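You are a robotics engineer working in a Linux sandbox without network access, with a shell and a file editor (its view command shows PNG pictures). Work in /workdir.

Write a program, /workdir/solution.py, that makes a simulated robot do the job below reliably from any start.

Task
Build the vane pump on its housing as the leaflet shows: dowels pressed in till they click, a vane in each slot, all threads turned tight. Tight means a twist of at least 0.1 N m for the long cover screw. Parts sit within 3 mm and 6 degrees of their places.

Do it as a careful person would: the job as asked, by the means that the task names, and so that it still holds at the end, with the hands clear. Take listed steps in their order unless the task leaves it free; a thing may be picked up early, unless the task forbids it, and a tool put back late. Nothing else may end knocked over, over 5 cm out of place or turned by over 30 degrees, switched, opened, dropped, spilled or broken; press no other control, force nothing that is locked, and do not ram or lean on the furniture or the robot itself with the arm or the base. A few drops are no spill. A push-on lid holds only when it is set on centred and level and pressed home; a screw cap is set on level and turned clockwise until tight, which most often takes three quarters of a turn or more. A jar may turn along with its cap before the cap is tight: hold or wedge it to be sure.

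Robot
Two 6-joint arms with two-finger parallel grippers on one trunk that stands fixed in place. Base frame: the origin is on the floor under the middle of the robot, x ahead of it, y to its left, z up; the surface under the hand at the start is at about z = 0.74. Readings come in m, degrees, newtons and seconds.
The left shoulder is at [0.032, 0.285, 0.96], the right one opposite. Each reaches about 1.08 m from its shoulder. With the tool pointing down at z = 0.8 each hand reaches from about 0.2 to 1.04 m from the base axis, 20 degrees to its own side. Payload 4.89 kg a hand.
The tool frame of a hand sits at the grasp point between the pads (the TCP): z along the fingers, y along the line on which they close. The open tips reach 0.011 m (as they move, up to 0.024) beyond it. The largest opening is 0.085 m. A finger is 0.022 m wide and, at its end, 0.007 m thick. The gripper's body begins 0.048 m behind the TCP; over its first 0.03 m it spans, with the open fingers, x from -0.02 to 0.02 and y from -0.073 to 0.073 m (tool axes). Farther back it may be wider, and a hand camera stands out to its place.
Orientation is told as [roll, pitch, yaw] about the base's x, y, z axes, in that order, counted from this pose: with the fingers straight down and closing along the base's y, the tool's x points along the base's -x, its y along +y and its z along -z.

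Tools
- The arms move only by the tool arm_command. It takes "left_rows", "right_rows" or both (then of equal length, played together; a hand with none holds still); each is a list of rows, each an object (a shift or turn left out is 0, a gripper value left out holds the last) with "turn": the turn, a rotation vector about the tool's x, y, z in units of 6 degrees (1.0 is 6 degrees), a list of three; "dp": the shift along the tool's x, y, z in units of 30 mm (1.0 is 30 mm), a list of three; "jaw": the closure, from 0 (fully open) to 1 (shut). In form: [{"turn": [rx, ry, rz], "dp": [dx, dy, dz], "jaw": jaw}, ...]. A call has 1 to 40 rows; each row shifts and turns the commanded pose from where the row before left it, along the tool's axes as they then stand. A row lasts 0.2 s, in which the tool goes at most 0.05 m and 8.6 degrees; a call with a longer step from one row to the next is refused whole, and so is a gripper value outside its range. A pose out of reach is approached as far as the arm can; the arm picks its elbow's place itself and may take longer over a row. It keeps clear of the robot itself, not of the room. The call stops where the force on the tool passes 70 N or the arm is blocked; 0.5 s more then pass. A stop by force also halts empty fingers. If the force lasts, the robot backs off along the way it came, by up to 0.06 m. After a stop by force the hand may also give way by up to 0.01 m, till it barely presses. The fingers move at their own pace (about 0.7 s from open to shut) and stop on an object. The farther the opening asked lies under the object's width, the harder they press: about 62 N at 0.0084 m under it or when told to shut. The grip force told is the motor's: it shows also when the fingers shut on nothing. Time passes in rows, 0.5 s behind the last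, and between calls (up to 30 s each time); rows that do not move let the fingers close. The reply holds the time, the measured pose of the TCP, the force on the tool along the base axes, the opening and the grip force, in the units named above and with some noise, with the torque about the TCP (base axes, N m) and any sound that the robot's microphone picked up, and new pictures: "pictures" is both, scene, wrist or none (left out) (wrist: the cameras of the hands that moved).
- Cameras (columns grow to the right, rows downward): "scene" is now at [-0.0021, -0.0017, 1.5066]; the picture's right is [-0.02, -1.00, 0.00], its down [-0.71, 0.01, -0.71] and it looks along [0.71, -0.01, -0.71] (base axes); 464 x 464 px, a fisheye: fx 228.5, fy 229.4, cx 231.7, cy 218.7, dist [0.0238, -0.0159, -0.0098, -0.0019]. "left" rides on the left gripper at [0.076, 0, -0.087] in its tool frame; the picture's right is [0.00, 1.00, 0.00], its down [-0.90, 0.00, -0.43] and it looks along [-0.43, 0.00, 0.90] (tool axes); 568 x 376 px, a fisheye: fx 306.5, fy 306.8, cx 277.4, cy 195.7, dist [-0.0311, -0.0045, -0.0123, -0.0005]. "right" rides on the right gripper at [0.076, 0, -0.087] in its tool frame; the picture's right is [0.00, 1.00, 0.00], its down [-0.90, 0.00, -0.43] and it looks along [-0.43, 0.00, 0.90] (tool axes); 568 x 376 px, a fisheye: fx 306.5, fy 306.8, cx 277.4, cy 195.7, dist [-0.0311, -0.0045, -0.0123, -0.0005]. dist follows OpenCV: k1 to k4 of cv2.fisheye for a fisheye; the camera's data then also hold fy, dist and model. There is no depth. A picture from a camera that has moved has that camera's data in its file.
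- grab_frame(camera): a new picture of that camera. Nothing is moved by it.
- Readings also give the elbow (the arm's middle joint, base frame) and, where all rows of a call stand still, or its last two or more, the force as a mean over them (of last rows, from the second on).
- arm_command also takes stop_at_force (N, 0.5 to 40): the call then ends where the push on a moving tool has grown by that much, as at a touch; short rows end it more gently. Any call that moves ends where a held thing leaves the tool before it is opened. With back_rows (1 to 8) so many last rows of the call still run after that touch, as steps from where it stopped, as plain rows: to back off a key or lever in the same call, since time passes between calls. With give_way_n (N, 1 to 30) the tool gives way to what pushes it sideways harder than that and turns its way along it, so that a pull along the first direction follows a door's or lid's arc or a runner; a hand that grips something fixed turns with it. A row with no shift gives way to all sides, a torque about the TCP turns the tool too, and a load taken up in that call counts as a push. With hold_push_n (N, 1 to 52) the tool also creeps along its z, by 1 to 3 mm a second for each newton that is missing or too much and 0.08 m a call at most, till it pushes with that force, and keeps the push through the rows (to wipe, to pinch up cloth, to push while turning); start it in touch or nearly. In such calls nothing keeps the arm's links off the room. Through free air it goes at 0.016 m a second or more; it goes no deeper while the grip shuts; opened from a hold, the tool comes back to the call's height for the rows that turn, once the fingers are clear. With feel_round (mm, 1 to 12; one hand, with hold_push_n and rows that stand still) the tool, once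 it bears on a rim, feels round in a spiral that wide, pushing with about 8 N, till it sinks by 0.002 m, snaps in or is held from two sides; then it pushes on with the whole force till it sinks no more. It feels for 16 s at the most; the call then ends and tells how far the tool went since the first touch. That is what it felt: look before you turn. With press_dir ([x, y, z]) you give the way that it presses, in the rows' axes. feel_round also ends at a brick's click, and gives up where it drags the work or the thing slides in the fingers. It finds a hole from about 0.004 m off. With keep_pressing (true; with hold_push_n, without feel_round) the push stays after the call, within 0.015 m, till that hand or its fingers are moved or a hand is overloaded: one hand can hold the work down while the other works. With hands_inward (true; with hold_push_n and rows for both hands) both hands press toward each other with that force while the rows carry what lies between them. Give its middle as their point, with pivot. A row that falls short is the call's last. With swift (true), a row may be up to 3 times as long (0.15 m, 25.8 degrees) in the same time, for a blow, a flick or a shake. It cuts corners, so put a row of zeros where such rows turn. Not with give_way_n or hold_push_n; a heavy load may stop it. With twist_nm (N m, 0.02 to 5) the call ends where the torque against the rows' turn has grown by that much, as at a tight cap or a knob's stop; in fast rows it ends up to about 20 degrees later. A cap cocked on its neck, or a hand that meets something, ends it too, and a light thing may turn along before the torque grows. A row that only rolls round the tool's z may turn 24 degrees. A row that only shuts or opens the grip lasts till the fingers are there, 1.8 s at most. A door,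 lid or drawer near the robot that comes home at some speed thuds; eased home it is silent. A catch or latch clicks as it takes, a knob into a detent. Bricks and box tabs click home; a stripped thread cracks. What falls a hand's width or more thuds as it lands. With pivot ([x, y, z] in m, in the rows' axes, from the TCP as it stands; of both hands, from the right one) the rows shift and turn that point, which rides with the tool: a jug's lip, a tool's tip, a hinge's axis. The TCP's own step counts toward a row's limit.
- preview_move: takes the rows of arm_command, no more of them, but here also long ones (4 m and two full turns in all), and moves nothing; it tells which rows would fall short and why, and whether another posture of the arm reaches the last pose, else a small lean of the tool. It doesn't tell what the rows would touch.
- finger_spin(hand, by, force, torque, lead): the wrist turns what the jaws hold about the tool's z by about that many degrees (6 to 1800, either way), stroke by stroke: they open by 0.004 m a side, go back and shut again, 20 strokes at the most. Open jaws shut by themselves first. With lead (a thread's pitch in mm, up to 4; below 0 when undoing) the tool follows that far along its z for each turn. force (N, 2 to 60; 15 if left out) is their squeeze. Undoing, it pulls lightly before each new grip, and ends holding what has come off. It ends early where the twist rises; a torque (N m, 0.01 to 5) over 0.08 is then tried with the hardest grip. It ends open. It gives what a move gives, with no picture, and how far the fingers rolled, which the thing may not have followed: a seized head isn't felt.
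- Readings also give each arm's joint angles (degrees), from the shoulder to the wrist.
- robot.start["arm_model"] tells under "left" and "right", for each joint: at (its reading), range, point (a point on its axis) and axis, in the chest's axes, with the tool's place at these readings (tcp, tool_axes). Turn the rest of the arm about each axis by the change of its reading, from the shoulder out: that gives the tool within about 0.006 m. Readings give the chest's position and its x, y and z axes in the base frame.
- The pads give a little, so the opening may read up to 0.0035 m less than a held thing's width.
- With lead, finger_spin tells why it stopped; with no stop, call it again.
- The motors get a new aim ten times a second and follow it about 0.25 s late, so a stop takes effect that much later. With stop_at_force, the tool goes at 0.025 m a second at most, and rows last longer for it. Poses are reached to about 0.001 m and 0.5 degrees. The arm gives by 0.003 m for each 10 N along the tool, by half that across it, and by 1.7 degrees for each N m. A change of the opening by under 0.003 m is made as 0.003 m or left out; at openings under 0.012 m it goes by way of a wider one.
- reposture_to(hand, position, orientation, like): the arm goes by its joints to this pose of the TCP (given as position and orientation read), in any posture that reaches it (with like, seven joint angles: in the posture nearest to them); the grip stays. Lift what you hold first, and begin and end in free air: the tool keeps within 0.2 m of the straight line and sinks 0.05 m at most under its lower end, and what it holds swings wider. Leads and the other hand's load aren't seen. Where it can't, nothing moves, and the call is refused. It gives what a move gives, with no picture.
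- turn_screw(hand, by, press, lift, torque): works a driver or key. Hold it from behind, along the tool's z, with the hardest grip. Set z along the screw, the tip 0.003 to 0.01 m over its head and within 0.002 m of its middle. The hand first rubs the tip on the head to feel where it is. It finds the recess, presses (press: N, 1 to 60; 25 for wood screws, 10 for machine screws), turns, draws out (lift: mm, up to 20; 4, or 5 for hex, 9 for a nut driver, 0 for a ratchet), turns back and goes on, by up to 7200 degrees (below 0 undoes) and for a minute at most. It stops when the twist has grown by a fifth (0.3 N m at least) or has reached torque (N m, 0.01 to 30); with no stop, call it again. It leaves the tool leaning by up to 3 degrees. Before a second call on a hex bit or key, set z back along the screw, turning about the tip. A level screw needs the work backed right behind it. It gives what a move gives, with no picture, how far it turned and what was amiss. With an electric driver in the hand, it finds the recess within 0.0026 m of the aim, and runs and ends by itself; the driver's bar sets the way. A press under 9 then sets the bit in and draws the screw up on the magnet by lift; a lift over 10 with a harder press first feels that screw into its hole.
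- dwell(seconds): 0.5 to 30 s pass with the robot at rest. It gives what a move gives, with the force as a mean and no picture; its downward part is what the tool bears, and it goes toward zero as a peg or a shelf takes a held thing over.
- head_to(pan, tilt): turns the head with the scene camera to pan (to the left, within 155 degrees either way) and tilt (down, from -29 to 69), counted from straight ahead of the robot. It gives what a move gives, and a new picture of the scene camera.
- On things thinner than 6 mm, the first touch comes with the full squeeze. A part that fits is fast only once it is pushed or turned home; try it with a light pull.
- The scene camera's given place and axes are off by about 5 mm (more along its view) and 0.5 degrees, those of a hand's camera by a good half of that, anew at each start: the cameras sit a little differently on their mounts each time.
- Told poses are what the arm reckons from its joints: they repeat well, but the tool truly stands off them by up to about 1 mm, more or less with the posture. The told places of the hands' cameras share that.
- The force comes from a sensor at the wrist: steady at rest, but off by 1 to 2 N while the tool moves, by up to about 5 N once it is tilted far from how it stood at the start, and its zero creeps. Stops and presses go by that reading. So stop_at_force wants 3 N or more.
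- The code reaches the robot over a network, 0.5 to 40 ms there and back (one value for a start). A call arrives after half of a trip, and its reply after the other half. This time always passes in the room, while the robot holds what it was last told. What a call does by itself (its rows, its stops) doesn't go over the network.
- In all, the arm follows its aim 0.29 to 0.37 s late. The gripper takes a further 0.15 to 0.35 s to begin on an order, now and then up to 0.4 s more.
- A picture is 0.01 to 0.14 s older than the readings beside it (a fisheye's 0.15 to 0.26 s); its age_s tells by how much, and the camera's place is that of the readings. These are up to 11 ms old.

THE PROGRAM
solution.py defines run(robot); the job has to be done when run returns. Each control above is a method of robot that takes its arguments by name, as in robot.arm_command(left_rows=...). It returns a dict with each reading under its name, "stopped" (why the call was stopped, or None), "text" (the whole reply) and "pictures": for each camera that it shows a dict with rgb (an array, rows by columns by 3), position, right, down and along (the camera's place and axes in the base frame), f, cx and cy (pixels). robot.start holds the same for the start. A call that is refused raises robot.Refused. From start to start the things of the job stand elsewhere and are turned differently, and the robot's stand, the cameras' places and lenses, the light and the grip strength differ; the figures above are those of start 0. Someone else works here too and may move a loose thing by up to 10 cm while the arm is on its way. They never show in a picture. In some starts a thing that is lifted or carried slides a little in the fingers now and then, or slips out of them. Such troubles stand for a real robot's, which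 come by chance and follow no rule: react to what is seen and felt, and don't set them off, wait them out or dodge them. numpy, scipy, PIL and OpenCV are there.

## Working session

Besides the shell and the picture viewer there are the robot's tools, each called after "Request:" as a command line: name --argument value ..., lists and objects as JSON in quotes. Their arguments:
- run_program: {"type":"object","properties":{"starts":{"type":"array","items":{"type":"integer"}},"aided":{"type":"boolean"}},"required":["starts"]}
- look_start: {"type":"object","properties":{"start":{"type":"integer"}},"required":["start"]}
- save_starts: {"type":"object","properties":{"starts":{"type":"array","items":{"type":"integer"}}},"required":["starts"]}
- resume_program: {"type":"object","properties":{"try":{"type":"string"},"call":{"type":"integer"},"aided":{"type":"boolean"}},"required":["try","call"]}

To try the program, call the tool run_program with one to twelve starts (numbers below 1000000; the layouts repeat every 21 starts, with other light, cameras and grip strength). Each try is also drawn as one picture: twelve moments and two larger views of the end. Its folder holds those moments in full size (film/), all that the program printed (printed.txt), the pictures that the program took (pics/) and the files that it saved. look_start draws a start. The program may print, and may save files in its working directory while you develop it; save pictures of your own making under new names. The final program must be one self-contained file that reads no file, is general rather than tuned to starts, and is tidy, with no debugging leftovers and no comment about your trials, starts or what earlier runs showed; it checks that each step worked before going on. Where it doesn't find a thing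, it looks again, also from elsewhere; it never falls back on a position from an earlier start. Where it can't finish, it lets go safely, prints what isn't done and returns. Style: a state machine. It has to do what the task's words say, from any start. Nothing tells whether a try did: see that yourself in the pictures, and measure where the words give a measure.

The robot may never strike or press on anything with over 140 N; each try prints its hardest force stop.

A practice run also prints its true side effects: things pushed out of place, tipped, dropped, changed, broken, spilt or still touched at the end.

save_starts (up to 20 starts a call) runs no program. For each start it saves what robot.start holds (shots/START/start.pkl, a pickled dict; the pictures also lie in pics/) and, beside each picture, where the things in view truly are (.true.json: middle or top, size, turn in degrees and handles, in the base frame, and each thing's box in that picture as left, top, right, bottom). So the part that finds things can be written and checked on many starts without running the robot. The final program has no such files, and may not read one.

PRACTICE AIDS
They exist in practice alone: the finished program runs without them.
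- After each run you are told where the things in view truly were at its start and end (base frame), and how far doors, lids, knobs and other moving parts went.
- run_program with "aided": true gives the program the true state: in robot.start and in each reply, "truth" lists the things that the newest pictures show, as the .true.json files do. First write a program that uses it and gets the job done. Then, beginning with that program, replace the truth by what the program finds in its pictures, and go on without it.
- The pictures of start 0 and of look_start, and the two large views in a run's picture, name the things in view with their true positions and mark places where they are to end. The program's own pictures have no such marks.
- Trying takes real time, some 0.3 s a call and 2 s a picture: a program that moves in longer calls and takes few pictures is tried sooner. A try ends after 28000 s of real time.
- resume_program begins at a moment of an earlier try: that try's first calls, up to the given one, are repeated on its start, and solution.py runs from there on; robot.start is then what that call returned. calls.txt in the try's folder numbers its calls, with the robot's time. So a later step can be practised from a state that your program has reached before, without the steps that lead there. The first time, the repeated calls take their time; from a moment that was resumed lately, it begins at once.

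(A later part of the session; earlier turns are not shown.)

```bash
cd /workdir && sed -n 272,290p src/g_handling.py && cat src/d_hand.py
```

```text
        thing.misses = thing.searches = thing.drags = 0
        arm.move(raised(arm.aim, self.lift_of(thing)), stride=15.0)

    def check_grip(self, arm, view):
        """Notes it if the held thing has slid down between the pads. False if it does not show where it should."""
        thing = arm.held
        if thing.shape is VANE:  # the fingers hide it
            return True
        boxes = self.in_the_way(arm, thing)
        drops = np.arange(0, 14, 2.0)
        matches = [fit([view], thing.shape, raised(thing.pose, -drop), (0.3, 0.3, 1.0, 0.3, 0.3, 0.3), (2, 1.5), boxes)
                   for drop in drops]
        best = max(matches, key=lambda match: match.support)
        slide = thing.pose[2, 3] - best.pose[2, 3]
        trace(f"   in hand {thing.shape.name} {slide:.1f} {best.seen:.2f} of {np.round([m.support for m in matches], 2)}")  # dev
        slight = 0.8 < slide <= 3.0 and best.support > 0.85 and best.seen > 0.8
        if slight or slide > 3.0 and best.support > max(matches[0].support + 0.25, 0.6) and best.seen > 0.2:
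            trace(f"   ?? SLID {thing.shape.name} {slide:.1f}")  # dev
            thing.pose, thing.grip = best.pose, inverse(best.pose) @ arm.at


# ------------------------------------------------------------------------------------------- the hand and the arm

FULL_OPENING = 85.2
UPPER_ARM, FOREARM = 425.0, 392.0
LONGEST_STRETCH = 808.0  # from the shoulder to the wrist, with the elbow still a little bent


def tip_reach(opening):
    """How far the fingertips stand out beyond the TCP."""
    return -32.5 + float(np.sqrt(57.15 ** 2 - (opening / 2 - 6) ** 2))


def fingers(opening, margin=0.0):
    """The fingers and their links as boxes in the tool's frame."""
    h, tip, m = opening / 2, tip_reach(opening), margin
    parts = []
    for side in (-1, 1):
        parts += [Box.spanning((-11 - m, 11 + m), (side * (h - m), side * (h + 7 + m)), (tip - 38, tip + m)),
                  Box.spanning((-7 - m, 7 + m), (side * h, side * (h + 14 + m)), (tip - 45, tip - 9 + m)),
                  Box.spanning((-19, 19), (side * (h - m), side * (h + 18)), (tip - 70, tip - 47 + m)),
                  Box.spanning((-10, 10), (side * h, side * (h + 35)), (tip - 70, tip - 44 + m)),
                  Box.spanning((-10, 10), (side * h * 0.6, side * min(h + 52, 73)), (-80, tip - 57))]
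    return parts + [Box.spanning((-20, 20), (-40, 40), (-80, -50))]


def hand_balls(opening):
    """The hand as balls (x, y, z, radius) in the tool's frame."""
    h, tip = opening / 2, tip_reach(opening)
    balls = [(80, 0, -100, 30), (45, 0, -112, 26), (0, 0, -110, 44), (0, 0, -150, 44), (0, 0, -195, 44)]
    for side in (-1, 1):
        balls += [(x, side * (h + y), tip - z, 1.5) for x in (-11, -4, 4, 11) for y in (0.5, 7) for z in (0, 9, 22, 36)]
        balls += [(x, side * (h + 14), tip - z, 1.5) for x in (-7, 7) for z in (9, 22, 36)]
        balls += [(0, side * (h + 16), tip - 62, 23), (0, side * min(h + 36, 56), -72, 22), (0, side * 18, -78, 30)]
    return np.array(balls, float)


def jaw_balls(opening):
    """The room between the pads as balls: whatever is there gets gripped."""
    places = itertools.product(np.linspace(-10, 10, 6), np.arange(-opening / 2, opening / 2, 3.0), (0.5, 10, 20))
    return np.array([(x, y, tip_reach(opening) - back, 1.0) for x, y, back in places])


@dataclass
class Posture:
    """How an arm stands to bring its tool to a pose."""
    stretch: float
    heading: float
    twist: float  # of the last joint
    balls: np.ndarray

    @staticmethod
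    def of(side, tool):
        shoulder = np.array([60.0, 420.0 * side, 960.0])
        hand = tool[:3, 3] - 242 * tool[:3, 2]
        x, y, _ = hand - shoulder
        heading = np.arctan2(y, x) + side * np.arcsin(134 / max(np.hypot(x, y), 140))
        ahead, across = np.array([np.cos(heading), np.sin(heading), 0]), np.array([-np.sin(heading), np.cos(heading), 0])
        link = np.cross(tool[:3, 2], across)
        link /= size(link)
        wrist = hand - 100 * link
        outer = wrist + 127 * side * across
        along, up = (wrist - shoulder) @ ahead, wrist[2] - shoulder[2]
        stretch = float(np.hypot(along, up))
        lift = np.arctan2(up, along) + np.arccos(min((stretch ** 2 + UPPER_ARM ** 2 - FOREARM ** 2)
                                                     / (2 * stretch * UPPER_ARM), 1.0))
        elbow = shoulder + UPPER_ARM * (np.cos(lift) * ahead + (0, 0, np.sin(lift)))
        centres = np.vstack([np.linspace(hand, wrist, 4), np.linspace(wrist, outer, 4), np.linspace(outer, elbow, 10)])
        twist = np.degrees(np.arctan2(-tool[:3, 1] @ link, -tool[:3, 0] @ link))
        radii = np.where(np.linalg.norm(centres - outer, axis=1) < 1, 72.0, 60.0)  # the forearm's end is its thickest
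        return Posture(stretch, float(np.degrees(heading)), float(twist), np.c_[centres, radii])

    @property
    def possible(self):
        return self.stretch < LONGEST_STRETCH and abs(self.twist) < 165


def backed(tool, distance):
    return nudged(tool, (0.0, 0.0, -distance, 0.0, 0.0, 0.0))


class Arm:
    """One arm with its gripper and camera, moved by poses instead of rows."""

    def __init__(self, robot, hand):
        self.robot, self.hand = robot, hand
        self.side = 1 if hand == "left" else -1
        self.mount = np.zeros(6)  # how the camera sits off its told place
        self.level = 0.0  # how far the told heights lie over the true ones
        self.calibrated = False
        self.held = None
        self.clicks = 0
        self.read(robot.start)
        self.take_aim()
        self.camera = inverse(self.at) @ told_place(robot.start["pictures"][hand])

    def read(self, reply):
        roll, pitch, yaw = reply[f"{self.hand}_orientation"]
        x, y, z = 1000 * np.array(reply[f"{self.hand}_position"])
        self.at = pose(x, y, z - self.level, yaw, pitch, roll) @ DOWN
        self.opening = 1000 * reply[f"{self.hand}_opening"]
        self.force = np.array(reply[f"{self.hand}_contact_force"])
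        self.reply = reply

    def take_aim(self):
        """After a stop the arm aims about where it stands; the next landings tell more exactly where."""
        self.aim, self.landings = self.at, 1

    def posture(self, tool):
        return Posture.of(self.side, tool)

    def upright_at(self, m):
        """The tool's easiest pose over that one: pointing down, with the wrist not turned."""
        over = pose(*m[:2, 3], TABLE + 100)
        return over @ pose(yaw=self.posture(over @ DOWN).heading) @ DOWN

    def stretch_to(self, m):
        return self.posture(pose(*m[:2, 3], TABLE + 100) @ DOWN).stretch

    def between(self, a, b, stride=40.0, turn=7.0):
        """Poses along a straight way, turning the way that keeps the last joint off its stops."""
        tilts, yaws = [], []
        for m in (a, b):
            axis = np.cross((0, 0, -1), m[:3, 2])
            tilts.append(axis / (size(axis) + 1e-12) * np.degrees(np.arccos(np.clip(-m[2, 2], -1, 1))))
            upright = Rotation.from_rotvec(-tilts[-1], degrees=True).as_matrix() @ m[:3, :3] @ DOWN[:3, :3]
            heading = self.posture(m).heading
            yaws.append(heading + wrapped(yaw_of(upright) - heading))
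        count = int(max(size(b[:3, 3] - a[:3, 3]) / stride, np.hypot(size(tilts[1] - tilts[0]), yaws[1] - yaws[0]) / turn))
        way = []
        for t in np.linspace(0, 1, count + 2)[1:]:
            m = nudged(pose(*(a[:3, 3] + t * (b[:3, 3] - a[:3, 3]))), (0, 0, 0, *(tilts[0] + t * (tilts[1] - tilts[0]))))
            way.append(m @ pose(yaw=yaws[0] + t * (yaws[1] - yaws[0])) @ DOWN)
        return way

    def play(self, way, opening=None, **options):
        """Runs through the poses, a row for each. False if the robot stopped on the way."""
        rows = []
        for m in way:
            step = step_between(self.aim, m)
            rows.append({"dp": (step[:3] / 30).tolist(), "turn": (step[3:] / 6).tolist()})
            self.aim = m
        if opening is not None:
            rows[0]["jaw"] = float(np.clip(1 - opening / FULL_OPENING, 0, 1))
        for first in range(0, len(rows), 40):
            if not self.take_note(self.robot.arm_command(**{f"{self.hand}_rows": rows[first:first + 40]}, **options)):
                return False
        return True

    def take_note(self, reply):
        """Reads the reply to a move. False if the move was stopped."""
        self.read(reply)
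        self.clicks += len(re.findall(r"heard:.*(?:snap|click)", reply["text"]))
        if reply["stopped"]:
            self.take_aim()
        if self.held and (reply[f"{self.hand}_gripper_force"] < 3 or self.opening < 1):
            lost, self.held = self.held, None
            lost.pose = self.at @ inverse(lost.grip)
            lost.stray()
            raise Setback(f"the {lost.shape.name} has left the fingers")
        return not reply["stopped"]

    def move(self, *stops, opening=None, stride=40.0):
        """Goes through free air by way of the poses."""
        way = []
        for stop in stops:
            way += self.between(way[-1] if way else self.aim, stop, stride) + [stop]
        if not self.play(way + way[-1:] * 2, opening):  # the still rows let the arm come to rest before a picture
            if "left the tool" in self.reply["stopped"]:  # late word of a loss that is already known
                return self.move(*stops, opening=opening, stride=stride)
            raise Setback(f"the {self.hand} arm was stopped: {self.reply['stopped']}")
        self.landings = 1 if size(self.aim[:3, 3] - self.at[:3, 3]) > 1.5 else self.landings + 1
        self.aim = nudged(self.aim, step_between(self.aim, self.at) / self.landings)

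    def settle(self, target, within=0.3, tries=6):
        """Lands on the pose anew till the fingertips, or the foot of what they hold, lie close to their place."""
        tip = inverse(self.held.grip)[:3, 3] if self.held else (0, 0, 25)

        def miss():
            return size((carry(self.at, tip) - carry(target, tip))[:2])

        if size(step_between(self.aim, target)) > 0.3:
            self.move(raised(target, 4.0), target)
        for attempt in range(tries):
            if miss() < within * (1 + attempt / tries):
                break
            self.move(shifted(target, (2.5 * np.cos(2.4 * attempt), 2.5 * np.sin(2.4 * attempt), 4.0)), target)
        trace(f"   settle {attempt} miss {miss():.2f} {np.round(step_between(target, self.at), 2)}")  # dev

    def feel(self, shift, force=5.0, stride=3.0):
        """Shifts the tool till it touches something. False if it went all the way without."""
        start, landings, way = self.aim, self.landings, np.array(shift) / size(shift)
        if self.play(self.between(start, shifted(start, shift), stride), stop_at_force=force):
            return False
        self.aim, self.landings = shifted(start, way * ((self.at[:3, 3] - start[:3, 3]) @ way)), min(landings, 4)
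        return True

    def press(self, force, feel_round=None):
        """Pushes down with that force, giving way to the sides or feeling round for a hole, and eases off again."""
        down = (-self.aim[2, :3]).tolist()
        options = {"feel_round": feel_round} if feel_round else {"give_way_n": 2}
        self.play([self.aim] * 8, hold_push_n=force, press_dir=down, **options)
        self.play([self.aim] * 8, hold_push_n=2, press_dir=down, give_way_n=1)
        self.take_aim()

    def push_to_click(self, most=56.0):
        """Pushes down with the fingertips till a click, or up to the force `most`, and lets up again. The arm bends
        sideways under the load, so each step first makes up for that."""
        start, tip, clicks = self.aim, (0, 0, tip_reach(self.opening)), self.clicks
        touched, unloaded = carry(self.at, tip), self.force
        for _ in range(16):
            step = 0.8 * (touched - carry(self.at, tip)) + 0.1 * (self.force - unloaded)
            step[2] = -3.2
            if not self.play([shifted(self.aim, step / 2)] + [shifted(self.aim, step)] * 3):
                break
            trace(f"      push {np.round(carry(self.at, tip) - touched, 1)} {self.force}")  # dev
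            if self.clicks > clicks or self.force[2] > most:
                break
        self.move(raised(start, 3.0), stride=5.0)

    def grip(self, opening):
        self.play([self.aim], opening)

    def correct_level(self, error):
        self.level += error
        self.aim = raised(self.aim, -error)
        self.read(self.reply)

    def look(self):
        picture = self.robot.grab_frame(camera=self.hand)["pictures"][self.hand]
        return View(picture, self.at @ self.camera, self.mount, [box.at(self.at) for box in fingers(self.opening, 1.5)])
```

```bash
cd /workdir && sed -n 1,330p src/h_job.py
```

```text
# ----------------------------------------------------------------------------------------------------- the job

STEPS = ((SEAL, 1, "set_seal"), (DOWEL, 2, "set_dowel"), (PLATE, 1, "set_plate"), (RING, 1, "set_ring"),
         (ROTOR, 1, "set_rotor"), (VANE, 6, "set_vane"), (COVER, 1, "set_cover"), (SCREW, 2, "set_screw"))
PRESSED = {SEAL: "press_seal", DOWEL: "press_dowel"}
SURVEY = ((756, 400, 0), (756, 240, 0), (756, 80, 0), (870, 80, -14), (870, 240, -14), (870, 400, -14))  # x, y, pitch
SURVEY_SHIFTS = ((0, 0), (-50, 70), (-70, -60))
WIDE_LOOKS = ((40, 0, 170), (0, 0, 170), (40, 0, 250), (-50, 0, 200))
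NEAR_LOOKS = ((40, 0, 50), (45, 0, 80), (10, 0, 80), (45, 0, 130), (0, 0, 130), (-40, 0, 130), (40, 0, 250))
PATIENCE = 6  # setbacks in a row
MOST_STATES = 160  # the whole job takes about 50


class Job(Workplace):
    """The state machine. Each state does one step, checks it and names the next."""

    def __init__(self, robot):
        super().__init__(robot)
        self.surveys = 0
        self.overview = []
        self.setbacks = 0
        self.furthest = 0

    def run(self, state="survey"):
        for _ in range(MOST_STATES):
            snapshot(self, state)  # dev
            try:
                state = getattr(self, state)()
            except (Setback, self.robot.Refused) as setback:
                print(f"{state}: {setback}")
                trace(f"!! {state}: {setback}")  # dev
                self.setbacks += 1
                state = "recover"
            if state == "done" or self.setbacks > PATIENCE:
                break
        snapshot(self, "done")  # dev
        if state != "done":
            self.give_up()

    def choose(self):
        """Names the first step of the leaflet that is not done."""
        done = sum(1 + thing.fast for thing in self.built())
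        if done > self.furthest:
            self.furthest, self.setbacks = done, 0
        toppled = self.toppled()
        if toppled and (toppled[0].shape.upright in SLABS or not self.strays()):  # a slab may cover a stray
            return "stand_up"
        if self.strays():
            return "find_stray"
        if self.built(SCREW) and all(screw.fast for screw in self.bench.all(SCREW)):
            return "finish"
        if self.strain(self.housing.pose) > LONGEST_STRETCH - 8:
            return "move_housing"
        for shape, count, state in STEPS:
            if shape in PRESSED and not all(thing.fast for thing in self.built(shape)):
                return PRESSED[shape]
            if len(self.built(shape)) < count:
                return state
        return "tighten"

    def recover(self):
        for arm in self.arms:
            if arm.held:
                try:
                    self.put_back(arm)
                except Setback:
                    if arm.held and arm.held.shape in (DOWEL, VANE, SCREW):  # it sits askew, or its place is blocked
                        self.shed(arm)
                    raise
        return "find_stray" if self.strays() else "survey"

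    def finish(self):
        for arm in self.arms:
            if arm.held:
                self.put_back(arm)
            self.park(arm)
        print("The pump is built.")
        return "done"

    def give_up(self):
        for arm in self.arms:
            for step in (self.put_back, self.lay_down, self.park):
                with contextlib.suppress(Setback, self.robot.Refused):
                    if arm.held or step == self.park:
                        step(arm)
        missing = [f"{count - len(self.built(shape))} x {shape.name} not built in"
                   for shape, count, _ in STEPS if len(self.built(shape)) < count]
        loose = [f"{thing.shape.name} not fast" for thing in self.built(SEAL, DOWEL, SCREW) if not thing.fast]
        print("Not done:", "; ".join(missing + loose) or "tidying up")

    def lay_down(self, arm):
        """Lets go of the held thing on whatever is under it."""
        arm.feel((0, 0, TABLE - arm.aim[2, 3]), force=5.0)
        self.release(arm, arm.at @ inverse(arm.held.grip), 10.0)

    # ------------------------------------------------------------------------------------------ the pump so far

    @property
    def housing(self):
        return self.bench.one(HOUSING)

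    def built(self, *shapes):
        return [thing for thing in self.bench.things
                if thing.host and thing.host is self.housing and (not shapes or thing.shape in shapes)]

    def spares(self, shape):
        """The things of that kind that are still to be built in, those outside their rack first."""
        spares = [thing for thing in self.bench.all(shape) if thing.host is not self.housing]
        return sorted(spares, key=lambda thing: thing.host is not None)

    def pump_shape(self):
        """What the pump looks like from above."""
        top = max(self.built(*LAYERS), key=lambda layer: layer.seat[2, 3], default=None)
        if top is None:
            return HOUSING
        return Shape("pump", edges_at(top.seat, top.shape.face), HOUSING.solids, cores=HOUSING.cores,
                     more=FLANGE + [edges_at(top.seat, edges) for edges in top.shape.more])

    def strain(self, m):
        """How far an arm has to stretch at most to work on a pump that stands there."""
        needs = [(arm, 200.0) for arm in self.arms] + [(self.handiest(self.bench.one(STAND).pose), 330.0)]
        return max(arm.posture(aimed(DOWN, m[:3, 3], (45, 0, height))).stretch for arm, height in needs)

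    def sight_pump(self, arm, orientation):
        """Measures where the pump stands, from close by."""
        shape, spots = self.pump_shape(), CLOSE_LOOKS
        if arm.held and arm.held.shape is DRIVER:
            spots = ((45, 0, 260), (60, 0, 290))
        elif arm.held and arm.held.shape in LAYERS:
            spots = CLOSE_LOOKS[1:]
        for m in itertools.islice(self.vantage(arm, carry(self.housing.pose, (0, 0, shape.face[0, 2])), orientation, spots), 2):
            self.travel(arm, m)
            view = self.look(arm)
            match = fit([view], shape, self.housing.pose, reaches=(6, 4, 2, 1.5), boxes=self.in_the_way(arm, self.housing))
            trace(f"   pump {np.round(step_between(self.housing.pose, match.pose)[[0, 1, 5]], 2)} sup {match.support:.2f} seen {match.seen:.2f}")  # dev
            if match.support > 0.55 and match.seen > 0.3:
                self.bench.shift(self.housing, pose(*match.pose[:2, 3], TABLE, yaw_of(match.pose)))
                return view
        raise Setback("the pump is not where it was")

    # -------------------------------------------------------------------------------------------- getting ready

    def survey(self):
        """Looks over the whole bench with both hands, from other places each time."""
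        dx, dy = SURVEY_SHIFTS[self.surveys % len(SURVEY_SHIFTS)]
        self.surveys += 1
        self.overview = []
        for arm in self.arms:
            self.park(arm)
        for arm in self.arms:
            self.overview.append([])
            for x, y, pitch in SURVEY:
                arm.move(pose(x + dx, (y + dy) * arm.side, TABLE + 305 - 1.4 * pitch, pitch=pitch) @ DOWN, opening=FULL_OPENING)
                self.overview[-1].append(arm.look())
            self.park(arm)
        return "take_stock"

    def take_stock(self):
        views, pump = sum(self.overview, []), self.pump_shape()
        elsewhere = [thing.shape.upright for thing in self.bench.things
                     if thing.strayed or thing.shape.tilt or thing.pose[2, 3] > TABLE + 5]
        wanted = [shape for shape in (pump, *LOOSE[1:], *RACKS) if shape not in elsewhere]
        found = recognise(self.overview, wanted, self.bench) | find_stand(views)
        for shape, m in found.items():
            thing = self.bench.one(HOUSING if shape is pump else shape)
            trace(f"   {shape.name} {show(m)}")  # dev
            if thing is None:
                thing = Thing(shape, with_socket_ahead(views, m) if shape is DOWEL_RACK else m)
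                kind, seats = STOCK.get(shape, (None, []))
                self.bench.things += [thing] + [Thing(kind, thing.pose @ seat, thing, seat) for seat in seats]
            elif shape not in STOCK:
                self.bench.shift(thing, min(turned_alike(shape, m), key=lambda m: abs(step_between(thing.pose, m)[5])))
        calibrated = all(arm.calibrated for arm in self.arms)
        for shape in wanted + [STAND]:
            thing = self.bench.one(shape)
            if shape in found or thing and shape in STOCK:
                continue
            if shape not in LOOSE[1:] or thing and not calibrated:
                raise Setback(f"no {shape.name} is found")
            if thing:
                raise thing.missed("is not found")
            self.bench.things.append(Thing(shape, pose(800.0, 0.0, TABLE), strayed=True, searches=1))  # it may have toppled
        if not (calibrated and self.strays()):
            self.bench.chart(self.overview)
        return "choose" if calibrated else "calibrate"

    def calibrate(self):
        stand = self.bench.one(STAND)
        for arm in self.arms:
            if not arm.calibrated:
                parts = [thing for thing in self.bench.things if thing.shape in SLABS and thing.stands]
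                parts.sort(key=lambda thing: max(arm.stretch_to(thing.pose), 700) - 25 * (thing.shape is HOUSING)
                           - 0.5 * min(apart(thing.pose, stand.pose), 260))
                self.calibrate_on(arm, parts[self.setbacks // 2 % len(parts)])
        for thing in self.bench.things:
            if thing.host is None and thing.stands:
                self.bench.shift(thing, search_near(sum(self.overview, []), thing.shape, thing.pose, 12.0))
                trace(f"   {thing.shape.name} {show(thing.pose)}")  # dev
        self.bench.chart(self.overview)
        return "choose"

    def move_housing(self):
        """Stands the housing where both arms can work on it."""
        candidates = [pose(x, y, TABLE, yaw) for x, y, yaw
                      in itertools.product(range(660, 830, 10), range(-200, 201, 10), (0, 30, -30, 60, -60, 90))]
        candidates = [m for m in candidates if self.strain(m) < LONGEST_STRETCH - 14]
        loose = [thing for thing in self.bench.things if thing.shape in LOOSE[1:] and thing.host is None]
        loose.sort(key=lambda thing: apart(thing.pose, pose(720.0)))
        for blockers in itertools.chain(*(itertools.combinations(loose, count) for count in range(4))):
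            spots = sorted(self.bench.spots(HOUSING, candidates, [self.housing, *blockers]),
                           key=lambda spot: self.strain(spot[1]) - 2 * min(spot[0], 45))
            if spots:
                break
        else:
            raise Setback("there is no place for the housing")
        trace(f"   spots {[(round(s[0]), show(s[1])) for s in spots[:2]]} {[b.shape.name for b in blockers]}")  # dev
        if blockers:
            self.draw_near(blockers[0], keep_free=spots[0][1])
            return "choose"
        for _, spot in spots[:6]:
            plan = self.plan(self.housing, turned_alike(HOUSING, spot), HOLDS[HOUSING], HOLDS[HOUSING].grips())
            if plan:
                self.take(self.housing, plan)
                self.set_down(plan.arm, plan.goal)
                self.locate(plan.arm, self.housing, self.look(plan.arm), within=10.0)
                return "choose"
        self.drag(self.housing)
        return "choose"

    # ------------------------------------------------------------------------------------------ things that fell

    def strays(self):
        return sorted((thing for thing in self.bench.things if thing.strayed), key=lambda thing: thing.shape.upright not in SLABS)

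    def toppled(self):
        things = [thing for thing in self.bench.things if thing.shape.tilt and not thing.strayed]
        return sorted(things, key=lambda thing: thing.shape.upright not in SLABS)

    def find_stray(self):
        """Looks for a thing round where it was last known to be; if that has failed, all over the bench."""
        thing = self.strays()[0]
        kind, ring = thing.shape.upright, self.bench.one(RING)
        thing.searches += 1
        if thing.searches == 3 and kind in (SEAL, DOWEL) and ring and ring.stands:  # it may lie in the ring's bore
            thing.pose = ring.pose
            self.draw_near(ring, keep_free=ring.pose)
        if thing.searches % 2:
            views, area = self.views_round(pose(*thing.pose[:2, 3], TABLE + kind.height), WIDE_LOOKS), around(thing.pose, 220.0)
        else:
            self.survey()
            self.take_stock()
            views, area = sum(self.overview, []), (BENCH_X, BENCH_Y)
        tried, sightings = [], []
        for guess, shape in likely_lies(views, kind, *area, self.bench):
            if len(tried) < 4 and guess.support > 0.35 and all(apart(guess.pose, m) > 14 for m in tried):
                tried.append(guess.pose)
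                top = max(box.at(guess.pose).lattice(1e4)[:, 2].max() for box in shape.solids)
                close = self.views_round(pose(*guess.pose[:2, 3], top), NEAR_LOOKS)
                sightings += likely_lies(close, kind, *around(guess.pose, 14.0), self.bench)[:1]
                if sightings and sightings[-1][0].support > 0.55:
                    break
        for match, shape in sorted(sightings, key=lambda entry: -entry[0].support):
            if match.support > 0.45:
                if kind in SLABS:
                    return self.found_slab(thing, kind, match.pose)
                return self.found(thing, shape, pose(*match.pose[:3, 3], yaw_of(match.pose)))
        raise Setback(f"the {kind.name} is not found")

    def found_slab(self, thing, kind, m):
        """A slab counts as toppled unless it lies flat on the bench with nothing under it."""
        covered = self.bench.displaced(kind, m)
        for other in covered:
            other.stray()
        if covered or lean_of(m) > 2.5 or m[2, 3] > TABLE + 4:
            return self.found(thing, *as_toppled(kind, m))
        return self.found(thing, kind, pose(*m[:2, 3], TABLE, yaw_of(m)))

    def found(self, thing, shape, m):
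        rack, seats = self.bench.vacancies(shape)
        for seat in seats:
            if size((rack.pose @ seat - m)[:3, 3]) < 3:
                thing.host, thing.seat = rack, seat
        if shape is thing.shape is SEAL_ON_RIM and abs(step_between(thing.pose, m)[5]) > 90:
            m = m @ pose(yaw=180)  # its face hardly shows, but it is known how it was laid
        thing.shape, thing.misses = shape, 1
        self.bench.shift(thing, m)
        return "choose"

    def stand_up(self):
        """Turns a toppled thing upright in the air. Where no grip does that, it is turned into a lie that is nearer to
        upright, or laid in a better place."""
        thing = self.toppled()[0]
        shape, slab = thing.shape, thing.shape.upright in SLABS
        rack, seats = self.bench.vacancies(shape.upright)
        lies = [other for other in lies_of(shape) if other.tilt < shape.tilt] + ([] if slab else [shape])
        if shape is DOWEL_LEANING:  # its slant is too uncertain to set it straight into a hole
            lies = [DOWEL_LYING]
        hold = BY_SIDES[shape.upright] if slab else HOLDS[shape]
        ways = [(then, hold, list(hold.grips(shape, then))) for then in lies]
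        ways += [(shape, hold, list(hold.grips(hold.steepest))) for lie, hold in OTHER_HOLDS if lie is shape]
        for margin, (then, hold, grips) in itertools.product((0.0, -1.0), ways):
            racked = then in (DOWEL, SCREW)
            if racked:
                goals = [m for seat in seats for m in turned_alike(then, rack.pose @ seat)]
            else:
                spots = self.handy_spots(thing, then, keep_free=thing.pose if slab else None)
                goals = [m for m in spots if not then.tilt or abs(yaw_of(m)) > 85]
            turn = then.lie @ inverse(shape.lie)
            for thing.pose in turned_alike(shape, thing.pose):
                plan = self.plan(thing, [goal @ turn for goal in goals], hold, grips, margin)
                if plan:
                    trace(f"   turn to {then.tilt} by {hold.width} {plan.arm.hand} take {show(thing.pose @ plan.grip @ DOWN)} put {show(plan.goal @ plan.grip @ DOWN)}")  # dev
                    self.take(thing, plan)
                    thing.take_as(then)
                    if racked:
                        thing.host, thing.seat = rack, inverse(rack.pose) @ plan.goal @ inverse(turn)
                        self.put_back(plan.arm)
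                    else:
                        self.set_down(plan.arm, plan.goal @ inverse(turn))
                    if then is SEAL or then.tilt and not slab:
                        thing.stray()
                    return "choose"
        if shape.upright is VANE and self.spares(VANE):  # they make room as they are built in
            return "set_vane"
        if slab:
            self.drag(thing)
            return "choose"
        made_room = self.make_room(thing)
```

```bash
cd /workdir && sed -n 331,520p src/h_job.py
```

```text
        thing.stray()
        if not made_room:
            raise Setback(f"no grip gets at the {shape.name}")
        return "choose"

    # ---------------------------------------------------------------------------------------- the leaflet's steps

    def fetch(self, thing, places, lift):
        """Gets the thing into a hand that can bring it `lift` over one of the places; tells the arm and that place."""
        hold = HOLDS[thing.shape]
        for _ in range(5):
            goals = [raised(self.housing.pose @ place, lift) for place in places]
            arm = next((arm for arm in self.arms if arm.held is thing), None)
            if arm:
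                goal = self.best_goal(arm, thing, thing.grip, thing.hold.width, goals)
                if goal is not None:
                    return arm, inverse(self.housing.pose) @ raised(goal, -lift)
                break
            plan = self.plan(thing, goals, hold, hold.grips(hold.steepest))
            if plan:
                trace(f"   plan {plan.arm.hand} take {show(thing.pose @ plan.grip @ DOWN)} put {show(plan.goal @ plan.grip @ DOWN)}")  # dev
                self.take(thing, plan)
            elif thing.host is None:
                self.draw_near(thing)
        raise Setback(f"no arm can bring the {thing.shape.name} to its place")

    def bring(self, thing, places, entry, lift=0.0):
        """Holds the thing over that one of the places which suits the arm. `entry` is how high over its place it
        first meets the pump, `lift` how high over it the fingers let go."""
        arm, place = self.fetch(thing, places, lift)
        view = self.sight_pump(arm, self.housing.pose @ place @ thing.grip)
        shows = self.check_grip(arm, view)
        if thing.shape is VANE:
            self.sight_rotor(arm, view)
            place = min(self.free_slots(), key=lambda slot: apart(slot, place))
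        height = max(entry + 10, self.pump_shape().face[0, 2] + 8 - place[2, 3])
        self.travel(arm, raised(self.housing.pose @ place, height) @ thing.grip)
        shows |= self.check_grip(arm, self.look(arm))
        if thing.shape is not DRIVER and (not shows or abs(arm.opening - thing.girth) > 1.2):
            self.shed(arm)
            raise Setback(f"the {thing.shape.name} has shifted in the fingers")
        return arm, place

    def leave(self, arm, place):
        arm.held.host, arm.held.seat = self.housing, place
        self.release(arm, self.housing.pose @ place, 8.0)

    def build_in(self, thing, places, entry, rest=0.0, force=10.0):
        arm, place = self.bring(thing, places, entry, rest)
        self.lower(arm, self.housing.pose @ place, entry, rest, force)
        self.leave(arm, place)
        return arm

    def set_seal(self):
        """Starts the seal in its bore while it is still held, since it would tip if it were let go on the rim."""
        arm, place = self.bring(self.spares(SEAL)[0], turned_alike(SEAL, pose(0, 0, 26)), 8.0, lift=6.0)
        self.lower(arm, self.housing.pose @ place, 8.0, 5.2, 10.0, feel_round=2)
        self.leave(arm, place)
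        return "choose"

    def press_seal(self):
        """Presses the seal in till the fingertips stand as low on it as on the housing's face."""
        seal = self.bench.one(SEAL)
        arm = min(self.arms, key=lambda arm: apart(arm.at, seal.pose))
        self.sight_pump(arm, arm.upright_at(seal.pose))
        arm.correct_level(self.touch(arm, carry(self.housing.pose, (-34, 0, 34)), 8.0))
        arm.move(raised(arm.aim, 25))
        top = carry(seal.pose, (0, 0, 8))
        left = self.touch(arm, top, 12.0)
        for force in (20, 30, 40, 50, 52):
            if left > 0.8 and apart(arm.at, seal.pose) < 4:
                arm.press(force)
                left = self.tips_over(arm, top)
        seal.fast = left <= 0.8 and apart(arm.at, seal.pose) < 4
        arm.move(raised(arm.aim, 40))
        if not seal.fast:
            raise Setback("the lip seal does not go home")
        return "choose"

    def set_dowel(self):
        dowel = self.spares(DOWEL)[0]
        x, y = DOWEL_HOLES[len(self.built(DOWEL))]
        arm, place = self.bring(dowel, turned_alike(DOWEL, pose(x, y, 24)), 10.0, lift=4.0)
        clicks = arm.clicks
        self.lower(arm, self.housing.pose @ place, 10.0, 6.4, 14.0)
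        if arm.clicks == clicks:
            arm.press(24)
        self.over(arm, self.housing.pose @ place)  # dev
        dowel.fast = arm.clicks > clicks
        self.leave(arm, place)
        return "choose"

    def press_dowel(self):
        dowel = next(dowel for dowel in self.built(DOWEL) if not dowel.fast)
        arm = min(self.arms, key=lambda arm: apart(arm.at, dowel.pose))
        if apart(arm.at, dowel.pose) > 20:
            self.sight_pump(arm, arm.upright_at(dowel.pose))
        top, clicks = carry(dowel.pose, (0, 0, 46)), arm.clicks
        self.touch(arm, top, 12.0)
        arm.push_to_click()
        dowel.fast = arm.clicks > clicks or abs(self.touch(arm, top, 6.0)) < 1.0
        arm.move(raised(arm.aim, 30))
        if not dowel.fast:
            raise Setback("the dowel has not clicked")
        return "choose"

    def set_layer(self, shape, height, entry):
        arm = self.build_in(self.spares(shape)[0], turned_alike(shape, pose(0, 0, height)), entry)
        self.sight_pump(arm, arm.aim)
        return "choose"

    def set_plate(self):
        return self.set_layer(PLATE, 34.0, 36.0)

    def set_ring(self):
        return self.set_layer(RING, 42.0, 28.0)

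    def set_rotor(self):
        arm = self.build_in(self.spares(ROTOR)[0], turned_alike(ROTOR, pose(0, 0, 23)), 20.0)
        self.sight_rotor(arm, self.sight_pump(arm, arm.aim))
        return "choose"

    def sight_rotor(self, arm, view):
        """Measures how the rotor stands in the pump."""
        rotor = self.bench.one(ROTOR)
        boxes = self.in_the_way(arm, self.housing, *self.built())
        match = fit([view], ROTOR, rotor.pose, (1, 1, 0.3, 0.05, 0.05, 10), (4, 3, 2, 1.5), boxes)
        trace(f"   rotor {np.round(step_between(rotor.pose, match.pose), 2)} {match.support:.2f}")  # dev
        if match.support < 0.5:
            raise Setback("the rotor does not sit in its place")
        rotor.pose = pose(*match.pose[:2, 3], rotor.pose[2, 3], yaw_of(match.pose))
        rotor.seat = inverse(self.housing.pose) @ rotor.pose

    def free_slots(self):
        slots = [m @ pose(15.0, 0, 19) for m in turned_alike(ROTOR, self.bench.one(ROTOR).seat)]
        return [slot for slot in slots if all(apart(slot, vane.seat) > 7 for vane in self.built(VANE))]

    def set_vane(self):
        """Takes a vane that the fingers get at, by the end that is to point outward."""
        hold, goals = HOLDS[VANE], [raised(self.housing.pose @ slot, 10) for slot in self.free_slots()]
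        for steepest, vane, _ in itertools.product((1.0, hold.steepest), self.spares(VANE), range(2)):
            if self.plan(vane, goals, hold, hold.grips(steepest)):
                break
            vane.pose = vane.pose @ pose(yaw=180)
            vane.seat = vane.seat @ pose(yaw=180) if vane.host else None
        arm = self.build_in(vane, self.free_slots(), 20.0, rest=10.0, force=5.0)
        if slot_is_empty(self.sight_pump(arm, arm.aim), vane.pose):
            vane.stray()
            raise Setback("the vane is not in its slot")
        return "choose"

    def set_cover(self):
        return self.set_layer(COVER, 62.0, 12.0)

    def set_screw(self):
        """Stands a screw on its thread. One that jams on the way down is let go and nudged the rest of the way."""
        screw = self.spares(SCREW)[0]
        x, y = SCREW_HOLES[len(self.built(SCREW))]
        arm, place = self.bring(screw, turned_alike(SCREW, pose(x, y, 27)), 45.0, lift=7.0)
        left = self.lower(arm, self.housing.pose @ place, 45.0, 7.0, 6.0)
        self.leave(arm, place)
        if left > 9.0:
            if self.touch(arm, carry(screw.pose, (0, 0, 55)), left) > 3.0:
                arm.press(15)
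            arm.move(raised(arm.aim, 30))
        return "choose"

    def tighten(self):
        """Runs a screw down with the electric driver till its clutch clicks."""
        screw = next(screw for screw in self.built(SCREW) if not screw.fast)
        places = [screw.seat @ pose(0, 0, 49, yaw) for yaw in range(0, 360, 15)]
        arm, place = self.bring(self.bench.one(DRIVER), places, 12.0, lift=12.0)
        head = self.housing.pose @ place
        for attempt in range(5):
            arm.settle(raised(shifted(head, spiral(attempt, 1.8)), 12.5) @ arm.held.grip, within=0.8)
            clicks = arm.clicks
            arm.take_note(self.robot.turn_screw(hand=arm.hand, by=3600, press=10, lift=4, torque=0.2))
            arm.take_aim()
            self.check_grip(arm, self.look(arm))
            screw.fast = self.over(arm, head) < 0.0 and arm.clicks > clicks
            arm.move(backed(arm.aim, 30), stride=15.0)
            if screw.fast:
                return "choose"
        raise Setback("the screw does not get tight")


def run(robot):
    Job(robot).run()
```

Request:
resume_program --try "061_start54" --call 415

```text
start 54: the program ran to its end; ended at 777 s after 0 calls; force stops 0; side effects: none; picture: runs/062_start54/film.png
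truly, at the start (base frame, m): vane pump housing middle [0.771, 0.02, 0.757], turned -24.0 degrees; lip seal middle [0.998, -0.031, 0.744], turned 114.0 degrees; bronze port plate middle [0.757, 0.256, 0.744], turned 121.0 degrees; cam ring middle [0.929, 0.123, 0.75], turned -101.0 degrees; slotted rotor middle [1.007, 0.026, 0.765], turned 88.0 degrees; carbon vane middle [0.89, -0.08, 0.754], turned 0.0 degrees; carbon vane middle [0.89, -0.12, 0.754], turned 0.0 degrees; carbon vane middle [0.89, -0.16, 0.754], turned 0.0 degrees; carbon vane middle [0.93, -0.12, 0.754], turned 0.0 degrees; carbon vane middle [0.93, -0.16, 0.754], turned 0.0 degrees; vane pump cover middle [0.761, -0.145, 0.752], turned 46.0 degrees; stepped dowel middle [0.92, 0.358, 0.776], turned -90.0 degrees; stepped dowel middle [0.92, 0.324, 0.776], turned -90.0 degrees; long cover screw middle [0.92, -0.23, 0.768], turned -90.0 degrees; long cover screw middle [0.92, -0.27, 0.768], turned -90.0 degrees; electric cross screwdriver middle [0.9, -0.371, 0.899], turned 0.0 degrees
truly, at the end (base frame, m): vane pump housing middle [0.721, -0.009, 0.757], turned -92.0 degrees; bronze port plate middle [0.721, -0.009, 0.778], turned 88.0 degrees; cam ring middle [0.721, -0.009, 0.792], turned 88.0 degrees; slotted rotor middle [0.721, -0.009, 0.788], turned 88.0 degrees; carbon vane middle [0.707, -0.016, 0.792], turned 28.0 degrees; carbon vane middle [0.708, -0.002, 0.792], turned -32.0 degrees; carbon vane middle [0.72, -0.024, 0.792], turned 88.0 degrees; carbon vane middle [0.86, 0.06, 0.742], turned -60.0 degrees; carbon vane middle [0.721, 0.005, 0.792], turned -92.0 degrees; vane pump cover middle [0.761, -0.145, 0.752], turned 46.0 degrees; stepped dowel middle [0.704, -0.043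, 0.787], turned -123.0 degrees; stepped dowel middle [0.738, 0.024, 0.787], turned -123.0 degrees; long cover screw middle [0.92, -0.23, 0.768], turned -90.0 degrees; long cover screw middle [0.92, -0.27, 0.768], turned -90.0 degrees; electric cross screwdriver middle [0.9, -0.371, 0.899], turned 0.0 degrees; way bar (green end pushed in: it drives in; red: o middle [0.9, -0.376, 0.848], slid to 0.005 (shut -0.005, open 0.005)
truly, parts that move: way bar (green end pushed in: it drives in; red: o slides from -5 (shut) to 5 (open) mm: 5 at the start, 5 to 5 on the way, 5 at the end; electric cross screwdriver shaft turns from 0 (shut) to 360 (open) degrees: 0 at the start, 0 to 0 on the way, 0 at the end
time: 776.8
left_position: [0.5498, 0.4493, 1.0795]
left_orientation: [0.0, 0.1, 0.2]
left_contact_force: [1.2, 0.1, -0.5]
left_mean force: [0.65, 0.46, -0.19]
left_wrist_torque: [-0.02, 0.16, -0.01]
left_opening: 0.0195
left_gripper_force: 0.1
left_joint angles: [-19.3, -2.0, 0.0, 101.2, 99.2, 90.0, -19.1]
left_elbow: [0.049, 0.4091, 1.385]
right_position: [0.5497, -0.4501, 1.0793]
right_orientation: [0.1, 0.0, 0.1]
right_contact_force: [0.0, 1.2, -0.5]
right_mean force: [0.03, 0.91, -0.42]
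right_wrist_torque: [-0.16, 0.0, -0.01]
right_opening: 0.0239
right_gripper_force: 0.1
right_joint angles: [-19.4, -2.0, 0.0, 101.3, 99.2, 90.0, -19.5]
right_elbow: [0.0479, -0.408, 1.3849]
left joints allow a turn about the tool's z of: [150.0, -190.0]
chest position: [-0.0001, -0.0001, 0.96]
chest axes: [[1.0, 0.0, 0.0], [0.0, 1.0, 0.0], [0.0, 0.0, 1.0]]
head pan, tilt: [2.6, 42.7]
```

```bash
cd /workdir && sed -n 395,500p runs/061_start54/calls.txt | cut -c1-170; cat runs/061_start54/printed.txt
```

```text
395 719.5 s arm_command
396 720.6 s arm_command
397 722.6 s arm_command
398 727.3 s arm_command
399 731.4 s arm_command
400 731.4 s grab_frame
401 734.7 s arm_command
402 734.7 s grab_frame
403 738.2 s arm_command
404 738.2 s grab_frame
405 749.9 s arm_command
406 749.9 s grab_frame
407 753.2 s arm_command
408 753.2 s grab_frame
409 756.6 s arm_command
410 756.7 s grab_frame
411 766.1 s arm_command
412 768.1 s arm_command
413 769.4 s arm_command
414 770.9 s arm_command
415 776.8 s arm_command
416 779.0 s arm_command
417 779.0 s grab_frame
418 781.0 s arm_command
419 781.1 s grab_frame
420 783.1 s arm_command
421 783.2 s grab_frame
422 785.0 s arm_command
423 785.0 s grab_frame
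424 787.3 s arm_command
425 787.3 s grab_frame
426 789.5 s arm_command
427 789.6 s grab_frame
428 792.2 s arm_command
429 794.5 s arm_command
430 794.5 s grab_frame
431 796.5 s arm_command
432 796.6 s grab_frame
433 798.6 s arm_command
434 798.7 s grab_frame
435 800.5 s arm_command
436 800.5 s grab_frame
437 802.8 s arm_command
438 802.8 s grab_frame
439 805.1 s arm_command
440 805.1 s grab_frame
441 807.8 s arm_command
442 842.2 s arm_command
443 842.2 s grab_frame
444 845.7 s arm_command
445 845.7 s grab_frame
446 849.2 s arm_command
447 849.2 s grab_frame
448 858.7 s arm_command
449 860.7 s arm_command
450 862.1 s arm_command
451 863.5 s arm_command
452 867.2 s arm_command
453 867.2 s grab_frame
454 870.7 s arm_command
455 870.7 s grab_frame
456 874.1 s arm_command
457 874.2 s grab_frame
458 885.5 s arm_command
459 885.6 s grab_frame
460 889.0 s arm_command
461 889.1 s grab_frame
462 892.5 s arm_command
463 892.6 s grab_frame
464 902.0 s arm_command
465 904.0 s arm_command
466 905.8 s arm_command
467 907.6 s arm_command
468 908.8 s arm_command
469 910.2 s arm_command
470 916.1 s arm_command
471 918.3 s arm_command
472 918.4 s grab_frame
473 920.4 s arm_command
474 920.4 s grab_frame
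475 922.7 s arm_command
476 922.7 s grab_frame
477 924.5 s arm_command
478 924.6 s grab_frame
479 926.6 s arm_command
480 926.7 s grab_frame
481 928.7 s arm_command
482 928.7 s grab_frame
483 931.4 s arm_command
484 933.6 s arm_command
485 933.6 s grab_frame
486 935.7 s arm_command
487 935.7 s grab_frame
488 937.8 s arm_command
489 937.8 s grab_frame
490 939.6 s arm_command
491 939.7 s grab_frame
492 941.7 s arm_command
493 941.7 s grab_frame
494 943.8 s arm_command
495 943.8 s grab_frame
496 946.5 s arm_command
497 980.9 s arm_command
498 980.9 s grab_frame
499 984.2 s arm_command
500 984.2 s grab_frame
set_vane: the vane has left the fingers
stand_up: the toppled vane is in the fingers' way
stand_up: the toppled vane is in the fingers' way
stand_up: the toppled vane is in the fingers' way
stand_up: the toppled vane is in the fingers' way
stand_up: the toppled vane is in the fingers' way
stand_up: the toppled vane is in the fingers' way
Not done: 1 x vane not built in; 1 x cover not built in; 2 x screw not built in
```

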